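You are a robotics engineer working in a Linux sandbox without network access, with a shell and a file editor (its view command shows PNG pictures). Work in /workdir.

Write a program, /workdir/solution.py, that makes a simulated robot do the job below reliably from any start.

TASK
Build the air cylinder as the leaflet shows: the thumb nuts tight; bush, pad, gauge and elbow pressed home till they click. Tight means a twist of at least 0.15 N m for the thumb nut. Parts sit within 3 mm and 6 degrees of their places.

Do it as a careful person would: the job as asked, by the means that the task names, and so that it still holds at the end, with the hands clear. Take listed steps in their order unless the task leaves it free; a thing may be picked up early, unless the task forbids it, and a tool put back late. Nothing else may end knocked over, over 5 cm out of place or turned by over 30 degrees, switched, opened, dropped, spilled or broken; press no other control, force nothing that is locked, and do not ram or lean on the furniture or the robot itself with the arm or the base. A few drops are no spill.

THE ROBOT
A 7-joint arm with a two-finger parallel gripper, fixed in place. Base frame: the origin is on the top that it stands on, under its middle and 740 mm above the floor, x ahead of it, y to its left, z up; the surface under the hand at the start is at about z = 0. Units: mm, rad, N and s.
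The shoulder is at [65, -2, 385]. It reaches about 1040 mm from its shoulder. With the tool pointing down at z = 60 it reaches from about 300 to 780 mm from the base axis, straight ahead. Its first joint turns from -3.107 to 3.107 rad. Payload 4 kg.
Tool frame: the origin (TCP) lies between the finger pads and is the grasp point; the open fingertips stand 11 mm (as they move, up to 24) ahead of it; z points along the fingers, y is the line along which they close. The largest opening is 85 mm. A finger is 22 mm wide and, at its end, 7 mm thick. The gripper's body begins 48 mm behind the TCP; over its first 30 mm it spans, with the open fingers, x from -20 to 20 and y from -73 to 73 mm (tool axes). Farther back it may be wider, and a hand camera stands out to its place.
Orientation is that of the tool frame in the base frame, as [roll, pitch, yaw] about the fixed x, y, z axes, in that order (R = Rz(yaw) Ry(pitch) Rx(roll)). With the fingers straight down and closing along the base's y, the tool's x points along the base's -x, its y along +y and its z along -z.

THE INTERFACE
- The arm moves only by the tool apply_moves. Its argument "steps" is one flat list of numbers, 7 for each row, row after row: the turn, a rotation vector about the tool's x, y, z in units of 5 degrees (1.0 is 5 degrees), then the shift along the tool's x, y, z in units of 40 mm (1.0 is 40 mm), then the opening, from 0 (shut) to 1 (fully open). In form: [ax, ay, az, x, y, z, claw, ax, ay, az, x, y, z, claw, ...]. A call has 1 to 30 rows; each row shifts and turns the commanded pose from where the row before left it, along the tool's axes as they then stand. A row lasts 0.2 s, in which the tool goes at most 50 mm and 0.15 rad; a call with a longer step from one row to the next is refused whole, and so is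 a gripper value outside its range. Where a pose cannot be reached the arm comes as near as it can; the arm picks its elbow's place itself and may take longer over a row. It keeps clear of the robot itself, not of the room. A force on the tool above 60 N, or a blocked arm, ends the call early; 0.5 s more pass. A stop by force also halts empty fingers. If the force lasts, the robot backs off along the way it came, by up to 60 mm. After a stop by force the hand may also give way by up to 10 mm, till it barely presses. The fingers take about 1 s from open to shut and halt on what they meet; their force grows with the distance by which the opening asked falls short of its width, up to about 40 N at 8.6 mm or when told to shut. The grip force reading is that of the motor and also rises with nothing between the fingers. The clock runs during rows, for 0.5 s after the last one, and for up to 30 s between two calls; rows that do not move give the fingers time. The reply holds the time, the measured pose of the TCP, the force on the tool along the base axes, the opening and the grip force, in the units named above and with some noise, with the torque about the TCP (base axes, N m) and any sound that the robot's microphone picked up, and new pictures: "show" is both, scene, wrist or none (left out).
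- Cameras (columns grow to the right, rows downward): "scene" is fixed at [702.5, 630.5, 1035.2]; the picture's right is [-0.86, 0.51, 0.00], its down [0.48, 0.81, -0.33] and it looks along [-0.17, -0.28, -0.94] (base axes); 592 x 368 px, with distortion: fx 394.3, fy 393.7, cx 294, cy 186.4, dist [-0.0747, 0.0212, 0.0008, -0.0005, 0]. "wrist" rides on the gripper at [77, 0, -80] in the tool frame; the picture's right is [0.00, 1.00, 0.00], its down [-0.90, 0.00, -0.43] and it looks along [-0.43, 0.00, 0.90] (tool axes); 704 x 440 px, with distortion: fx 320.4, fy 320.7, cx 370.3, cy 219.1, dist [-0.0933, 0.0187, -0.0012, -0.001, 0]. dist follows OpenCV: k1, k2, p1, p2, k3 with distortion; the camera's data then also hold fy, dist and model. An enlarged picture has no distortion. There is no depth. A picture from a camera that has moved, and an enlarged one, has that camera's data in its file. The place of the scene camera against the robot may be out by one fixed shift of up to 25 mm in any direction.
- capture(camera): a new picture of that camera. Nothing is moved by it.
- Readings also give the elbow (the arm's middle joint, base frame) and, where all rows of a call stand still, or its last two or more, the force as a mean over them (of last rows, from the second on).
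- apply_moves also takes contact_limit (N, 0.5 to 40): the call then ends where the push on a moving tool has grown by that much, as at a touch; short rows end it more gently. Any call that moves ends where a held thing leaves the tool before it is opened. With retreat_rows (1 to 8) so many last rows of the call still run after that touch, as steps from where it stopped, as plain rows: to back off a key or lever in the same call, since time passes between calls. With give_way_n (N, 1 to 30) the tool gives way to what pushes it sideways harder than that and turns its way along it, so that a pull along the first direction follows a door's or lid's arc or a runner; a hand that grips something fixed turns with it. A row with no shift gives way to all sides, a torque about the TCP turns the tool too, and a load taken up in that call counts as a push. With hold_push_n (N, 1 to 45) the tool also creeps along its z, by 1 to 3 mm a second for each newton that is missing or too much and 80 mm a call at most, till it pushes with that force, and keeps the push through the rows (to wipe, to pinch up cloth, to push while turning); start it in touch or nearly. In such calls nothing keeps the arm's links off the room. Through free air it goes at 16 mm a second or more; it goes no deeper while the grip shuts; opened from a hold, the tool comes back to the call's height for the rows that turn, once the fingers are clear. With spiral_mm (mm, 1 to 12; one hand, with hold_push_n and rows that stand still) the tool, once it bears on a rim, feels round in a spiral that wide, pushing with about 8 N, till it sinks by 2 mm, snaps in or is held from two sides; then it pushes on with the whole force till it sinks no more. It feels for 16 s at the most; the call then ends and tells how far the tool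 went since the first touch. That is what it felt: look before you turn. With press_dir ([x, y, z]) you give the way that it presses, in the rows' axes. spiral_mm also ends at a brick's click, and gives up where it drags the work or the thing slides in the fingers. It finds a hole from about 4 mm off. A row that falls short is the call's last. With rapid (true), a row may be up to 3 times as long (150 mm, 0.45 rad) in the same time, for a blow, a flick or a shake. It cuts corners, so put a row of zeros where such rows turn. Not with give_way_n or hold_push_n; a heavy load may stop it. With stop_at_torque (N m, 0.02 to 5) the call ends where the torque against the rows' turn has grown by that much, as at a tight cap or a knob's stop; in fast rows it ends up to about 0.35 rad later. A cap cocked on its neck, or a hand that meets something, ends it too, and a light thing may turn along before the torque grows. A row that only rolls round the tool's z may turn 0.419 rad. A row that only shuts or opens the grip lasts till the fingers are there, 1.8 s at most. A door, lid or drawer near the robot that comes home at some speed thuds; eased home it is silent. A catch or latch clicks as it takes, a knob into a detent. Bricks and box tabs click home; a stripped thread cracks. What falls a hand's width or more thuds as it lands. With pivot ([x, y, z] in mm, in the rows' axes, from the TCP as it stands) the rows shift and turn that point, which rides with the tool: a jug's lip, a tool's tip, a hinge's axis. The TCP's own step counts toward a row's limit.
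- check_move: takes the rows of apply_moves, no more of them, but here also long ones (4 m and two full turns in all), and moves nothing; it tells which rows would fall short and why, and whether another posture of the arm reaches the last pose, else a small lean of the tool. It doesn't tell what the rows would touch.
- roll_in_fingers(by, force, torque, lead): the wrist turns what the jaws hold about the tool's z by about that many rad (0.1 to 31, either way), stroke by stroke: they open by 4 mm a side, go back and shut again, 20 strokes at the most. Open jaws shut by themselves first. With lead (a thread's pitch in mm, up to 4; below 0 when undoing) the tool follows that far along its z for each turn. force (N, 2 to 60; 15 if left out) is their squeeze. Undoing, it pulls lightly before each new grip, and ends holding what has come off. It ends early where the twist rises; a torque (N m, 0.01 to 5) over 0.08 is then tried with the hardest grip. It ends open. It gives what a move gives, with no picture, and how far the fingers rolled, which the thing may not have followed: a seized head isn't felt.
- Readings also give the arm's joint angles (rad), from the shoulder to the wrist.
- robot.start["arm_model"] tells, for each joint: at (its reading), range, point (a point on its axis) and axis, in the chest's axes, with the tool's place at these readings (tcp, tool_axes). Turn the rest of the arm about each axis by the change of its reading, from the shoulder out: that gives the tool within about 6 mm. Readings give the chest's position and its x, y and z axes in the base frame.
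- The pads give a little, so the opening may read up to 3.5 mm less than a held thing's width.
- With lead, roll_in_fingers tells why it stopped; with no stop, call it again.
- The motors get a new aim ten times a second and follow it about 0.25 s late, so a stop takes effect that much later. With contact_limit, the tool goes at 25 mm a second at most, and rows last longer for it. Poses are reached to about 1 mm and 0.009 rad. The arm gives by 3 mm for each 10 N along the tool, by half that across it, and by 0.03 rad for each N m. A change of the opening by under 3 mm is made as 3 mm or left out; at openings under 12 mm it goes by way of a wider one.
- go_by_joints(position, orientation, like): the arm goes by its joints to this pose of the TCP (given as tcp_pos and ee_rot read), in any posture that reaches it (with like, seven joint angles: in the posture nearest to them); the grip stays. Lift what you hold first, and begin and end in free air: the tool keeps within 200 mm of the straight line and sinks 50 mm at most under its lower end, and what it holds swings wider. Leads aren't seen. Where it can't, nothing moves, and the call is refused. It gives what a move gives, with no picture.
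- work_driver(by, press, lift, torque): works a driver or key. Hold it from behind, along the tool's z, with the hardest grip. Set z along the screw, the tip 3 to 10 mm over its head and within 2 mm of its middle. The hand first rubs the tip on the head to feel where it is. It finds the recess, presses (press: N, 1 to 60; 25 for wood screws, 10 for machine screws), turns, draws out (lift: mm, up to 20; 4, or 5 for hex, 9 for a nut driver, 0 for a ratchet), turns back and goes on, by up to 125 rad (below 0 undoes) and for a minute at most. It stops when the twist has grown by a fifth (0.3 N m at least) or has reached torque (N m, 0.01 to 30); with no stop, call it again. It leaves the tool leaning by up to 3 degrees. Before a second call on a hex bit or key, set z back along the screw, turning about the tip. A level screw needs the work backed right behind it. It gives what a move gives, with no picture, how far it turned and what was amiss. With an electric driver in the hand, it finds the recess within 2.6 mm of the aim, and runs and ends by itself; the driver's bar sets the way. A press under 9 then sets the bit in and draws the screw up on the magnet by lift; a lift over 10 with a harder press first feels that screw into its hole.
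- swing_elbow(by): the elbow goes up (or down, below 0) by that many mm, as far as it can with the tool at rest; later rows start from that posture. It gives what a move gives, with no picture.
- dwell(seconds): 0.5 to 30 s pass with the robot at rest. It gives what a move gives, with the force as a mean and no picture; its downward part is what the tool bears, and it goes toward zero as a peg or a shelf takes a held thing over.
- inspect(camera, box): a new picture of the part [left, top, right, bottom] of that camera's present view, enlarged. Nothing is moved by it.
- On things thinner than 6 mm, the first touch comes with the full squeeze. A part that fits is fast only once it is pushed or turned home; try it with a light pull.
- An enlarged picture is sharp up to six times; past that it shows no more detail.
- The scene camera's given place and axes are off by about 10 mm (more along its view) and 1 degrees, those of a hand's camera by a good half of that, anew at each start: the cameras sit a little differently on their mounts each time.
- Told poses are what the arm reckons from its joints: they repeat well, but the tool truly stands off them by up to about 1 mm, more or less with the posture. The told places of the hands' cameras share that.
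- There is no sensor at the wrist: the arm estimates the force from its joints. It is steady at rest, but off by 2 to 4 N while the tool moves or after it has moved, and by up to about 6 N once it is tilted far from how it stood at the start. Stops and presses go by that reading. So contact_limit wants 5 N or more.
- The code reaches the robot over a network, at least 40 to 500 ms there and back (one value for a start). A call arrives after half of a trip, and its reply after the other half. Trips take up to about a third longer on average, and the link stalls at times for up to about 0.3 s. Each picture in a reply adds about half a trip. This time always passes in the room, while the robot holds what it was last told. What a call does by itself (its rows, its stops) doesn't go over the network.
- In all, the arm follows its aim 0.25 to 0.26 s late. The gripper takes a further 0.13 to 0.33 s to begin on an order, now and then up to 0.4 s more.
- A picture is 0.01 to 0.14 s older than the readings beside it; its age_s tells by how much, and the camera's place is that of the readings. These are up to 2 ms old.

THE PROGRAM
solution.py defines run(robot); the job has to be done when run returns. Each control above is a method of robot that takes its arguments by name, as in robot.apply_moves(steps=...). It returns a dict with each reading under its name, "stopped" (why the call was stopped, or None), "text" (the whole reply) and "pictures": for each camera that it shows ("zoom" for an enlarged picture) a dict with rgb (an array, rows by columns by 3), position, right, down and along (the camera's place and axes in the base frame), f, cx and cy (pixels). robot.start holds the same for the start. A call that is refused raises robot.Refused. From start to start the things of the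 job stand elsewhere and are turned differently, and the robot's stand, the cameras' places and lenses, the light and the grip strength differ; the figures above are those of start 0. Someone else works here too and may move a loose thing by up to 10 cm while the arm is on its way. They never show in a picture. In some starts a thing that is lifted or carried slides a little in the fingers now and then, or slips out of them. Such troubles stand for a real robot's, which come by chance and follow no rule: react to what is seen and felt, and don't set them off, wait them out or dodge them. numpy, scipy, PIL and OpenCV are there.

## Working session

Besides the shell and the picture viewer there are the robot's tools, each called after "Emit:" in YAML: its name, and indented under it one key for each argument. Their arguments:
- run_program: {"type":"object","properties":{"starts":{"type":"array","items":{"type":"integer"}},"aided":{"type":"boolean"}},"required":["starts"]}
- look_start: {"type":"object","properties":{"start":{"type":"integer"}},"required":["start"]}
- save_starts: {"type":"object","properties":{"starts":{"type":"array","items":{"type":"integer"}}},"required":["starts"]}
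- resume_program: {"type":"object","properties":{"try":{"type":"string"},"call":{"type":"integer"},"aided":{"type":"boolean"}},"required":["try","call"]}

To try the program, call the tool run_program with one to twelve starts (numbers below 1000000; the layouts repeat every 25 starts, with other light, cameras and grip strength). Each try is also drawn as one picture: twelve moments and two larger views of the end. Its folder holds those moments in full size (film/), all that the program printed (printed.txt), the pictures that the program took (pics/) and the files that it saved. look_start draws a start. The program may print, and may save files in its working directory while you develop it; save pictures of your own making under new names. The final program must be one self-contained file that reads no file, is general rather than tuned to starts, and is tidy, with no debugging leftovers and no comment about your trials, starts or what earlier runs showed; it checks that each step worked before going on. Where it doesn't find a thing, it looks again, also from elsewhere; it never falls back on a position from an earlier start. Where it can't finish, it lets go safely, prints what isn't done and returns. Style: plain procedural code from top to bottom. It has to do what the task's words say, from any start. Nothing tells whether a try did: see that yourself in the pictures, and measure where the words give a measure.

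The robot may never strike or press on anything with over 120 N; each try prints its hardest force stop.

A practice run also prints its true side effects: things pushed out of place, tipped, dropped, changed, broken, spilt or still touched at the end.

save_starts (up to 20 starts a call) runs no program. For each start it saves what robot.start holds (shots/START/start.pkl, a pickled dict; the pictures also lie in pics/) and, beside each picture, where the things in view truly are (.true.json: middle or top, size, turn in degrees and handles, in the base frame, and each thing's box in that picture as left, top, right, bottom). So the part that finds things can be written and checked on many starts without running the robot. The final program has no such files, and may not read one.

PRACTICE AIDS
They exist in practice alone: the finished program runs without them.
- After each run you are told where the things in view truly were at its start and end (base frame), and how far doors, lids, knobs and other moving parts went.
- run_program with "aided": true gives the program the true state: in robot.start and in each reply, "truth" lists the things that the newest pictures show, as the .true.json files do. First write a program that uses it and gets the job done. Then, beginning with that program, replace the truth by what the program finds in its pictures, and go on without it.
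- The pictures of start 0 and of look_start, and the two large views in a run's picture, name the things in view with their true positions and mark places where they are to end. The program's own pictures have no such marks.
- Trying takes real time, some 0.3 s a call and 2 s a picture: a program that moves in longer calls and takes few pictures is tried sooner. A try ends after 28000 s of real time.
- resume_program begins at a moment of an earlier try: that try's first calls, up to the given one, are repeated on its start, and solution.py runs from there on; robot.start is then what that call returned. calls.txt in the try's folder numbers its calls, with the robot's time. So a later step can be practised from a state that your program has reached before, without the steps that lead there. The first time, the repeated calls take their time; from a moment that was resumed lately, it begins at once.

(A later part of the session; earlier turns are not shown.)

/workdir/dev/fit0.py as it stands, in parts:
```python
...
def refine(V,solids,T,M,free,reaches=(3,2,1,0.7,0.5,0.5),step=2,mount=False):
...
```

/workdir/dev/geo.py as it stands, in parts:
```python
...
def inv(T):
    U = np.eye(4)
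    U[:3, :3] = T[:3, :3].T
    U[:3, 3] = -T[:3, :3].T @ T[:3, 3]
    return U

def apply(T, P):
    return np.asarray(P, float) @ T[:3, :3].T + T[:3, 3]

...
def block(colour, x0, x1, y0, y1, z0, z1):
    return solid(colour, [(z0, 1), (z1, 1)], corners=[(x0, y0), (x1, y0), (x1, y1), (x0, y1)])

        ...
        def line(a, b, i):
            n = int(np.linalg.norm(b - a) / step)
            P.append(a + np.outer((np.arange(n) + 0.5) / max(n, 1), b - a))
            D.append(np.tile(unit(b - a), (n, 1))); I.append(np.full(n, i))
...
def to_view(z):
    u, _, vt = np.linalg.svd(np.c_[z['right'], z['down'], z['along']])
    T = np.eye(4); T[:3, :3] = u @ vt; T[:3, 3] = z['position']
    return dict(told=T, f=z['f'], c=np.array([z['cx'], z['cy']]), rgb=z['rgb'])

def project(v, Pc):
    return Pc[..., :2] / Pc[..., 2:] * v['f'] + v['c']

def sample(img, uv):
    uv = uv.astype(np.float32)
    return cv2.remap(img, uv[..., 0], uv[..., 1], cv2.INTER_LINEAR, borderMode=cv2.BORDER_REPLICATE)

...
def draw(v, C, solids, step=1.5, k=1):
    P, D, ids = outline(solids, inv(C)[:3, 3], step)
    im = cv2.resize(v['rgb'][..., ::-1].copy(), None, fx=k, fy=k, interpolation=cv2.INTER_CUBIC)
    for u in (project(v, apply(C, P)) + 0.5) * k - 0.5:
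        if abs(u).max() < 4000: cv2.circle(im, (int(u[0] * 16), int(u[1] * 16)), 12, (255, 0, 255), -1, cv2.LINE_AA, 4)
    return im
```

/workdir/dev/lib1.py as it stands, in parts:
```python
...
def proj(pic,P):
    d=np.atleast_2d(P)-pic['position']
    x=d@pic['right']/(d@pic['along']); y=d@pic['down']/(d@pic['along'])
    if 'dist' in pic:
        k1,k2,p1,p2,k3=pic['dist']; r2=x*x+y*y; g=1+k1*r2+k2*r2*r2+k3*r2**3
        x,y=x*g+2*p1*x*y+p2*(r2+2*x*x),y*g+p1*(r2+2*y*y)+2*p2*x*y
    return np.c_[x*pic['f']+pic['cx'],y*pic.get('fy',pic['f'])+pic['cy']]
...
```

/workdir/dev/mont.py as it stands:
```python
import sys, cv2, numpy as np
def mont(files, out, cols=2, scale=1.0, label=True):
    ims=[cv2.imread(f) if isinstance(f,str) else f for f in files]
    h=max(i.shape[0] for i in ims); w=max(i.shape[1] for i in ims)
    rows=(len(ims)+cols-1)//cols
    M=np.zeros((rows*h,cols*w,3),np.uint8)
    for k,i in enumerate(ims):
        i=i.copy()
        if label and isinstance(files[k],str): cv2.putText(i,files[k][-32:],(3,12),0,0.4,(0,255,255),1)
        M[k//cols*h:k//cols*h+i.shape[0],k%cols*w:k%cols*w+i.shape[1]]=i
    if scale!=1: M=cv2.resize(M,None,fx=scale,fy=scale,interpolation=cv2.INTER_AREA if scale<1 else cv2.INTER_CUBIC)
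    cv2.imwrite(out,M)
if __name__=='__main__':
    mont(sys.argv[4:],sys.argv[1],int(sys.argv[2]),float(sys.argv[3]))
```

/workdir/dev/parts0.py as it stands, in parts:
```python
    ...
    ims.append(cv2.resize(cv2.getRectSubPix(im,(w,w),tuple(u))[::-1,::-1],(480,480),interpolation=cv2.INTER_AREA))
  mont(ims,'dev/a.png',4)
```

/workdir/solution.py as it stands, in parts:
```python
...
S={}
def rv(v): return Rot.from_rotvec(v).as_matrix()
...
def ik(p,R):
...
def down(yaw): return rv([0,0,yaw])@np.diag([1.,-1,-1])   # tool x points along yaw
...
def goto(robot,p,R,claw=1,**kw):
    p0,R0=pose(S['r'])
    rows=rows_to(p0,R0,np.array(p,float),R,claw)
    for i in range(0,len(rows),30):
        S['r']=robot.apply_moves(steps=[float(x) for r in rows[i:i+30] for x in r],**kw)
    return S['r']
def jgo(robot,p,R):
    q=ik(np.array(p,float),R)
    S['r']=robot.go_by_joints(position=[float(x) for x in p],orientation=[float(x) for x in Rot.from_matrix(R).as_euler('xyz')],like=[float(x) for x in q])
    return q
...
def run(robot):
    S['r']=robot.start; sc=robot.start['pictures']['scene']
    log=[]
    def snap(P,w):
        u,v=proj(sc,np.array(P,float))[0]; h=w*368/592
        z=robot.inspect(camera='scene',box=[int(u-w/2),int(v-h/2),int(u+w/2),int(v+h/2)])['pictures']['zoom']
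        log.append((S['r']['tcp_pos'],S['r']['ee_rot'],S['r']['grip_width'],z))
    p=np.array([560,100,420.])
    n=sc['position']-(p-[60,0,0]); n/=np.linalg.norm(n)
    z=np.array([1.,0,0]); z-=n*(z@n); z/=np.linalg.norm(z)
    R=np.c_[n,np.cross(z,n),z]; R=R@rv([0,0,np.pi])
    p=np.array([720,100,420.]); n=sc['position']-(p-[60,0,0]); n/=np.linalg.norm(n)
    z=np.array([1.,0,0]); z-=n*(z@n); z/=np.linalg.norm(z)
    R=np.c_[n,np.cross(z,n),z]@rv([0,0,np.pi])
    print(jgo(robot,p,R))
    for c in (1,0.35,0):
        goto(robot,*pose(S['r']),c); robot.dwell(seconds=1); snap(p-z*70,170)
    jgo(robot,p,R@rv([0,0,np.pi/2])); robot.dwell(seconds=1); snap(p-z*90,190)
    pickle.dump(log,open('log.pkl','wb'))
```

```bash
cd /workdir && cat > dev/t3.py <<'E'
from fit0 import *
import lib1,glob
L=pickle.load(open(sorted(glob.glob('runs/*/log.pkl'))[-1],'rb'))
ims=[]
def grid(im,k,x0,y0,st):
    for a in range(-1000,1000,st):
        u=int((a-x0)*k); w=int((a-y0)*k)
        o=im.copy(); cv2.line(o,(u,0),(u,2000),(0,255,255),1); cv2.line(o,(0,w),(2000,w),(0,255,255),1); im[:]=cv2.addWeighted(o,.3,im,.7,0)
        cv2.putText(im,str(a),(u,10),0,.35,(0,255,255),1); cv2.putText(im,str(a),(0,w),0,.35,(0,255,255),1)
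for i,(p,e,w,z) in enumerate(L):
    R=Rotation.from_euler('xyz',e).as_matrix(); v=to_view(z); k=2.2
    a,b=np.meshgrid(np.arange(600)/k-220,np.arange(480)/k-110)
    P=p+a[...,None]*R[:,2]+b[...,None]*R[:,1 if i<3 else 0]
    im=sample(v['rgb'],project(v,apply(inv(v['told']),P)))[...,::-1].copy(); im=(255*(im/255)**.6).astype(np.uint8); grid(im,k,-220,-110,20); ims.append(im); print(w)
for s in (0,8):
    z=pickle.load(open(f'shots/{s}/start.pkl','rb'))['pictures']['scene']; k=.8
    a,b=np.meshgrid(np.arange(600)/k-350,np.arange(480)/k-300)
    uv=lib1.proj(z,np.stack([a,b,0*a+100],-1).reshape(-1,3)).reshape(480,600,2)
    im=sample(z['rgb'],uv)[...,::-1].copy(); im=(255*(im/255)**.6).astype(np.uint8);grid(im,k,-350,-300,50); ims.append(im)
mont(ims,'dev/a.png',3)
E
python3 dev/t3.py
```

```text
Traceback (most recent call last):
  File "/workdir/dev/t3.py", line 10, in <module>
    for i,(p,e,w,z) in enumerate(L):
          ^^^^^^^^^
ValueError: too many values to unpack (expected 4)
```

View /workdir/dev/a.png

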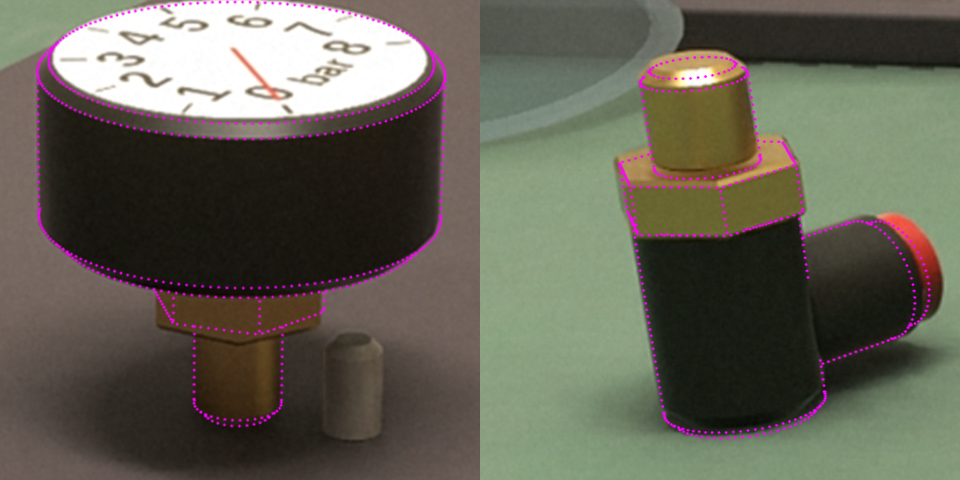

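```bash
cd /workdir && sed -i 's/R=np.c_\[n,np.cross(z,n),z\]@rv(\[0,0,np.pi\])/R=np.c_[n,np.cross(z,n),z]/; s/p=np.array(\[720,100,420.\])/p=np.array([740,130,380.])/' solution.py
```

```text
(no output)
```

Emit:
run_program:
  starts: [1]

```text
start 1: the program crashed; ended at 1 s after 1 calls; force stops 0; side effects: none; picture: runs/013_start1/film.png
truly, at the start (base frame, mm): clear barrel middle [399.0, 201.0, 39.0], turned 48.0 degrees; piston middle [353.0, 388.0, 66.0], turned 167.0 degrees; stop tube middle [0.0, 441.0, 10.0], turned 167.0 degrees; bumper ring middle [291.0, 392.0, 5.0], turned 119.0 degrees; return spring middle [222.0, 97.0, 22.0], turned -86.0 degrees; front cap middle [742.0, 283.0, 17.0], turned 76.0 degrees; thumb nut middle [644.0, 83.0, 11.0], turned -16.0 degrees; thumb nut middle [410.0, 386.0, 11.0], turned 82.0 degrees; thumb nut middle [362.0, 56.0, 11.0], turned 21.0 degrees; thumb nut middle [626.0, 484.0, 11.0], turned -156.0 degrees; guide bush middle [280.0, 183.0, 13.0], turned 14.0 degrees; rod pad middle [543.0, 137.0, 10.0], turned 178.0 degrees; small gauge middle [565.0, 275.0, 26.0], turned 89.0 degrees; port elbow middle [491.0, 105.0, 19.0], turned -27.0 degrees; air cylinder leaflet middle [373.0, 594.0, 133.0], turned 0.0 degrees; piston board middle [148.0, 287.0, 14.0], turned 0.0 degrees
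truly, at the end (base frame, mm): clear barrel middle [399.0, 201.0, 39.0], turned 48.0 degrees; piston middle [353.0, 388.0, 66.0], turned 167.0 degrees; stop tube middle [0.0, 441.0, 10.0], turned 167.0 degrees; bumper ring middle [291.0, 392.0, 5.0], turned 119.0 degrees; return spring middle [222.0, 97.0, 22.0], turned -86.0 degrees; front cap middle [742.0, 283.0, 17.0], turned 76.0 degrees; thumb nut middle [644.0, 83.0, 11.0], turned -16.0 degrees; thumb nut middle [410.0, 386.0, 11.0], turned 82.0 degrees; thumb nut middle [362.0, 56.0, 11.0], turned 21.0 degrees; thumb nut middle [626.0, 484.0, 11.0], turned -156.0 degrees; guide bush middle [280.0, 183.0, 13.0], turned 14.0 degrees; rod pad middle [543.0, 137.0, 10.0], turned 178.0 degrees; small gauge middle [565.0, 275.0, 26.0], turned 89.0 degrees; port elbow middle [491.0, 105.0, 19.0], turned -27.0 degrees; air cylinder leaflet middle [373.0, 594.0, 133.0], turned 0.0 degrees; piston board middle [148.0, 287.0, 14.0], turned 0.0 degrees
Traceback (most recent call last):
  File "solution.py", line 72, in run
    print(jgo(robot,p,R))
          ~~~^^^^^^^^^^^
  File "solution.py", line 35, in jgo
    S['r']=robot.go_by_joints(position=[float(x) for x in p],orientation=[float(x) for x in Rot.from_matrix(R).as_euler('xyz')],like=[float(x) for x in q])
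           ~~~~~~~~~~~~~~~~~~^^^^^^^^^^^^^^^^^^^^^^^^^^^^^^^^^^^^^^^^^^^^^^^^^^^^^^^^^^^^^^^^^^^^^^^^^^^^^^^^^^^^^^^^^^^^^^^^^^^^^^^^^^^^^^^^^^^^^^^^^^^^^^
Refused: it found no way there; nothing moved
```

```bash
cd /workdir && python3 dev/t3.py
```

```text
Traceback (most recent call last):
  File "/workdir/dev/t3.py", line 10, in <module>
    for i,(p,e,w,z) in enumerate(L):
          ^^^^^^^^^
ValueError: too many values to unpack (expected 4)
```

View /workdir/dev/a.png

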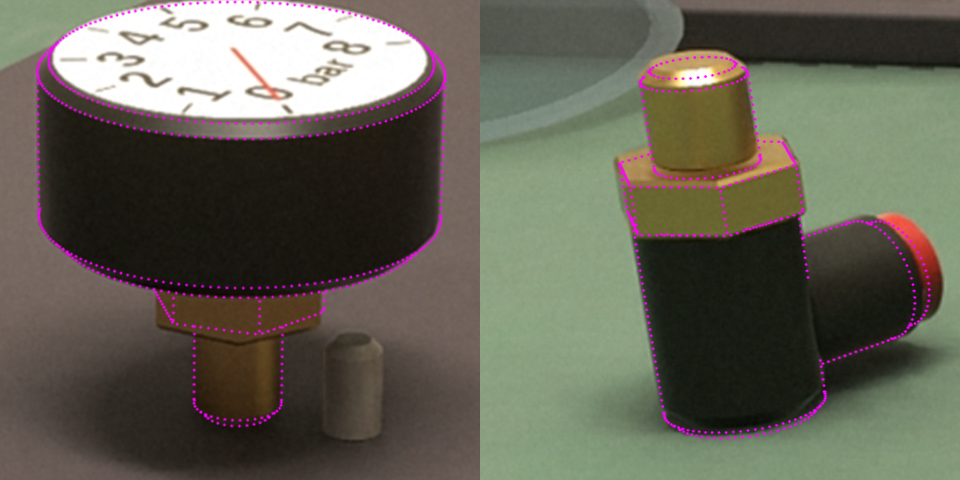

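```bash
cd /workdir && python3 - <<'E'
s=open('solution.py').read()
s=s.replace("print(jgo(robot,p,R))","jgo(robot,[500,130,380],down(0.3)); goto(robot,p,R); print(ik(p,R),S['r']['joint angles'],S['r']['tcp_pos'])")
s=s.replace("jgo(robot,p,R@rv([0,0,np.pi/2]))","goto(robot,p,R@rv([0,0,np.pi/2]),0)")
open('solution.py','w').write(s)
E
```

```text
(no output)
```

Emit:
run_program:
  starts: [1]

```text
start 1: the program ran to its end; ended at 31 s after 14 calls; force stops 0; side effects: none; picture: runs/014_start1/film.png
truly, at the start (base frame, mm): clear barrel middle [399.0, 201.0, 39.0], turned 48.0 degrees; piston middle [353.0, 388.0, 66.0], turned 167.0 degrees; stop tube middle [0.0, 441.0, 10.0], turned 167.0 degrees; bumper ring middle [291.0, 392.0, 5.0], turned 119.0 degrees; return spring middle [222.0, 97.0, 22.0], turned -86.0 degrees; front cap middle [742.0, 283.0, 17.0], turned 76.0 degrees; thumb nut middle [644.0, 83.0, 11.0], turned -16.0 degrees; thumb nut middle [410.0, 386.0, 11.0], turned 82.0 degrees; thumb nut middle [362.0, 56.0, 11.0], turned 21.0 degrees; thumb nut middle [626.0, 484.0, 11.0], turned -156.0 degrees; guide bush middle [280.0, 183.0, 13.0], turned 14.0 degrees; rod pad middle [543.0, 137.0, 10.0], turned 178.0 degrees; small gauge middle [565.0, 275.0, 26.0], turned 89.0 degrees; port elbow middle [491.0, 105.0, 19.0], turned -27.0 degrees; air cylinder leaflet middle [373.0, 594.0, 133.0], turned 0.0 degrees; piston board middle [148.0, 287.0, 14.0], turned 0.0 degrees
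truly, at the end (base frame, mm): clear barrel middle [399.0, 201.0, 39.0], turned 48.0 degrees; piston middle [353.0, 388.0, 66.0], turned 167.0 degrees; stop tube middle [0.0, 441.0, 10.0], turned 167.0 degrees; bumper ring middle [291.0, 392.0, 5.0], turned 119.0 degrees; return spring middle [222.0, 97.0, 22.0], turned -86.0 degrees; front cap middle [742.0, 283.0, 17.0], turned 76.0 degrees; thumb nut middle [644.0, 83.0, 11.0], turned -16.0 degrees; thumb nut middle [362.0, 56.0, 11.0], turned 21.0 degrees; thumb nut middle [626.0, 484.0, 11.0], turned -156.0 degrees; guide bush middle [280.0, 183.0, 13.0], turned 14.0 degrees; rod pad middle [543.0, 137.0, 10.0], turned 178.0 degrees; small gauge middle [565.0, 275.0, 26.0], turned 89.0 degrees; port elbow middle [491.0, 105.0, 19.0], turned -27.0 degrees; nut board middle [584.0, 304.0, 11.0], turned -3.0 degrees
[ 0.37148399  1.1332831   0.          1.85767026 -0.43752154 -1.85950852
 -0.14701852] [0.873, 1.297, 0.745, 1.876, -0.815, -1.452, -0.688] [740.4, 131.0, 380.2]
```

```bash
cd /workdir && python3 dev/t3.py
```

```text
85.2
30.0
0.0
0.0
```

View /workdir/dev/a.png

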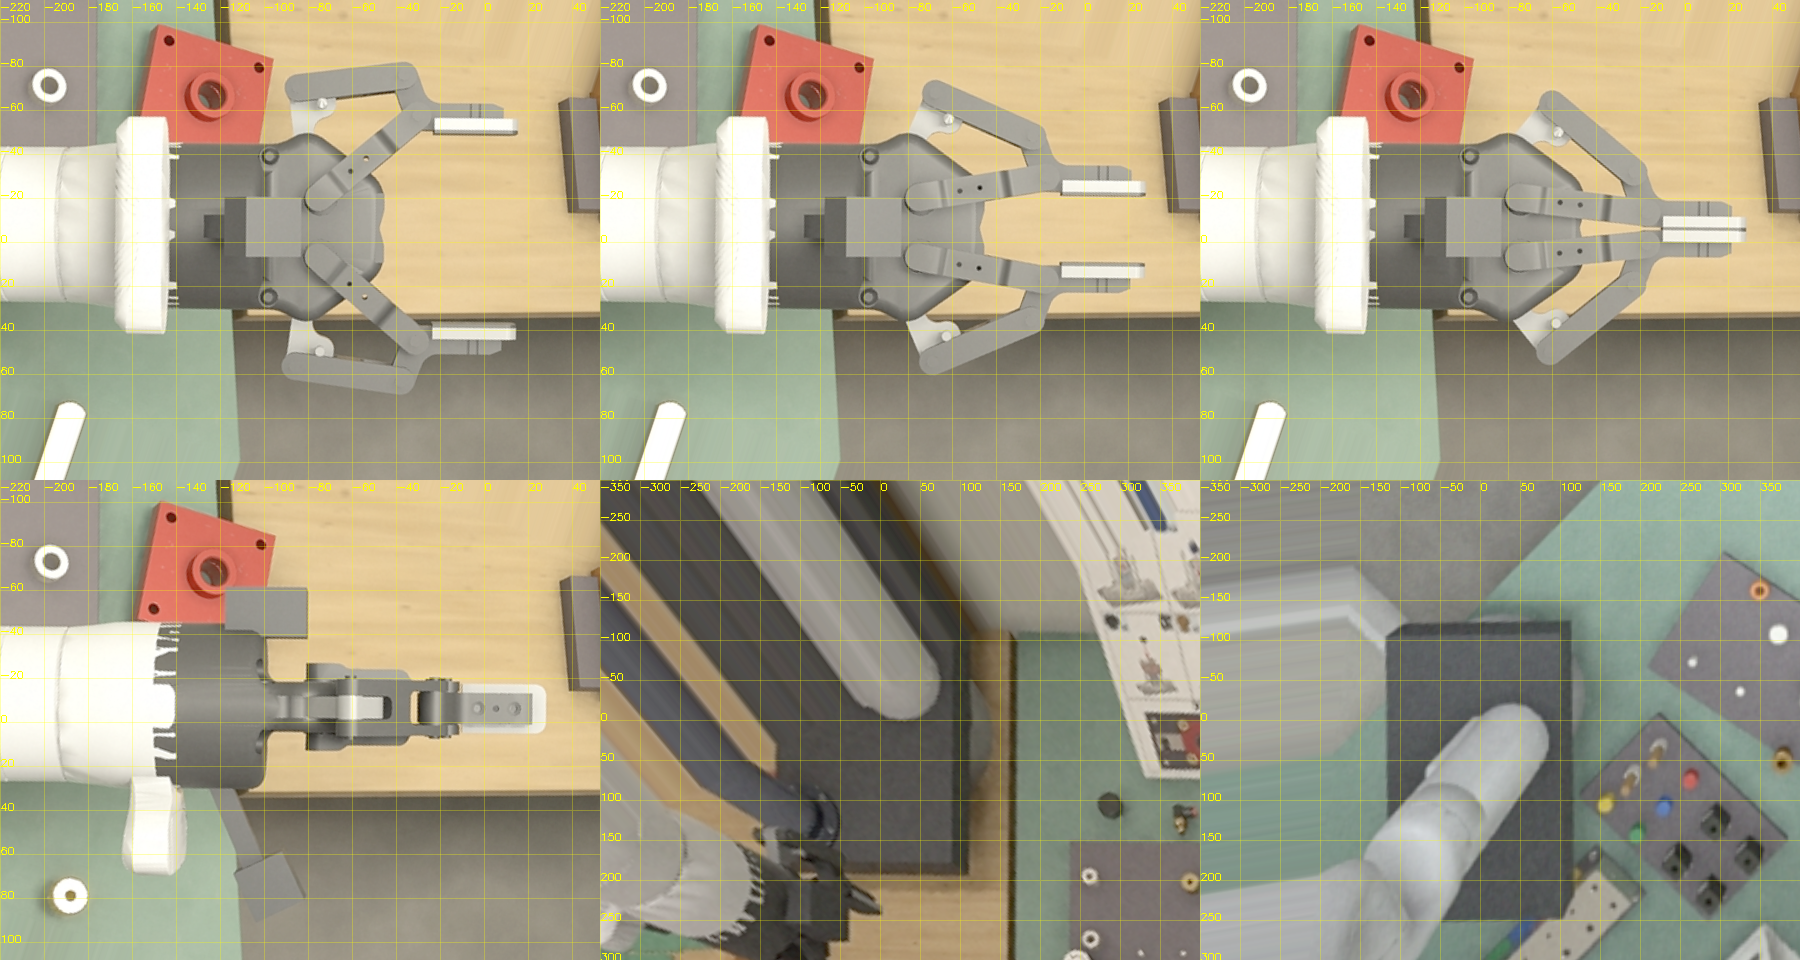

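```bash
cd /workdir && df -h . | tail -1
cat > dev/t4.py <<'E'
from fit0 import *
L,T=pickle.load(open('runs/009_start1/log.pkl','rb'))
T0,M=pickle.load(open('dev/TM1.pkl','rb'))
s=np.sin(np.radians(25.5));c=np.cos(np.radians(25.5))
CAM=np.eye(4);CAM[:3,:3]=np.array([[0,1,0],[-c,0,-s],[-s,0,c]]).T;CAM[:3,3]=76.8,0,-79.9
h=42.6;tip=11
PADS=[block('black',-11,11,h,h+6.5,tip-37.5,tip),block('black',-11,11,-h-6.5,-h,tip-37.5,tip)]
ims=[]
for i in (1,3,15,45):
    v=to_view(L[i][4]); print((inv(v['told'])[:3,:3]@Rotation.from_euler('xyz',L[i][2]).as_matrix()).T[2]); v['told']=CAM
    T,_,r=refine([v],PADS,np.eye(4),M,[1,1,1,0,0,0],step=1,reaches=(1.5,1,.7,.5,.5)); print(T[:3,3],r)
    im=draw(v,inv(CAM@M),PADS,1,3); ims.append(im[760:1150,560:1700])
mont(ims[:2],'dev/a.png',1)
E
python3 dev/t4.py
```

```text
/dev/vda        252G  1.7G   80G   3% /
[ 0.001 -0.428  0.904]
[ 0.148  0.359 -0.65 ] 0.026917483914168604
[-0.001 -0.43   0.903]
[ 0.162  0.329 -0.643] 0.020959336751107983
[ 0.001 -0.431  0.903]
[ 0.105  0.329 -0.656] 0.03741093065924889
[-0.    -0.429  0.903]
[ 0.114  0.395 -0.628] 0.03194305694668372
```

View /workdir/dev/a.png

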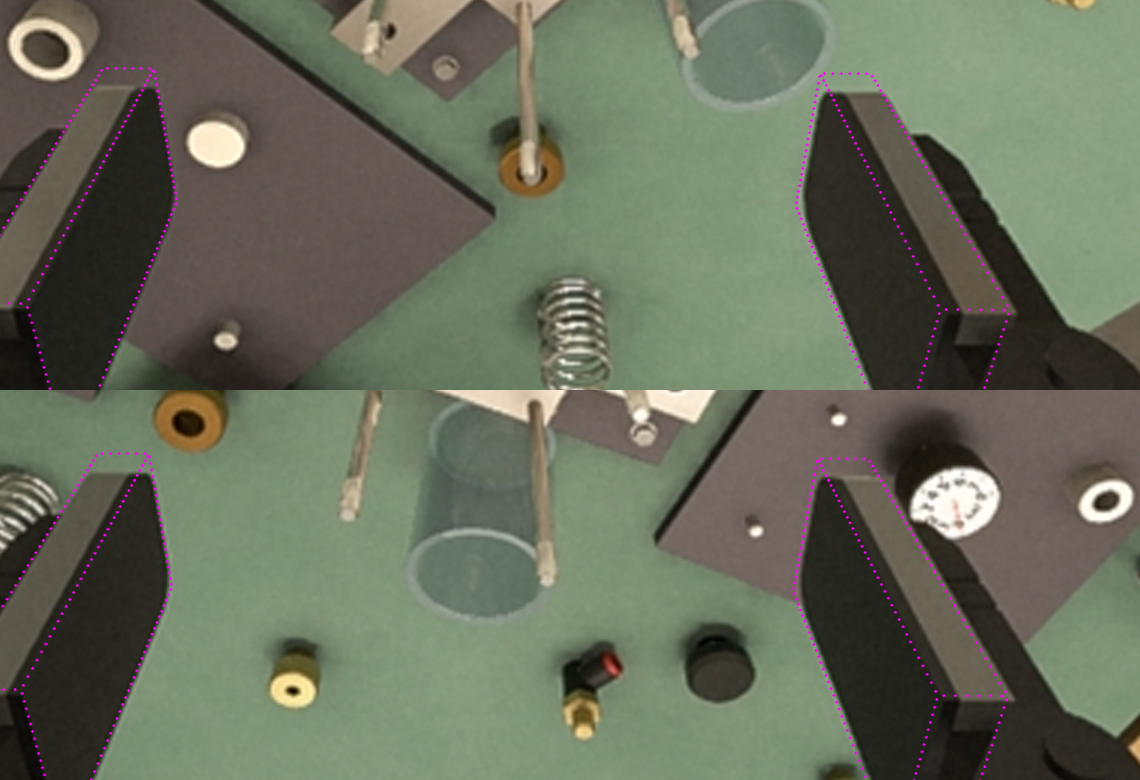

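```bash
cd /workdir; ls; ls dev runs
```

```text
dev
pics
runs
shots
solution.py
start0
dev:
TM1.pkl
a.png
ba.py
fit0.py
geo.py
lib0.py
lib1.py
m1.png
mont.py
parts0.py
t1.py
t2.py
t3.py
t4.py
x1.npy

runs:
002_start1
004_start1
005_start1
006_start1
007_start1
008_start1
008_start16
008_start23
008_start4
009_start1
010_start1
011_start1
012_start1
013_start1
014_start1
```

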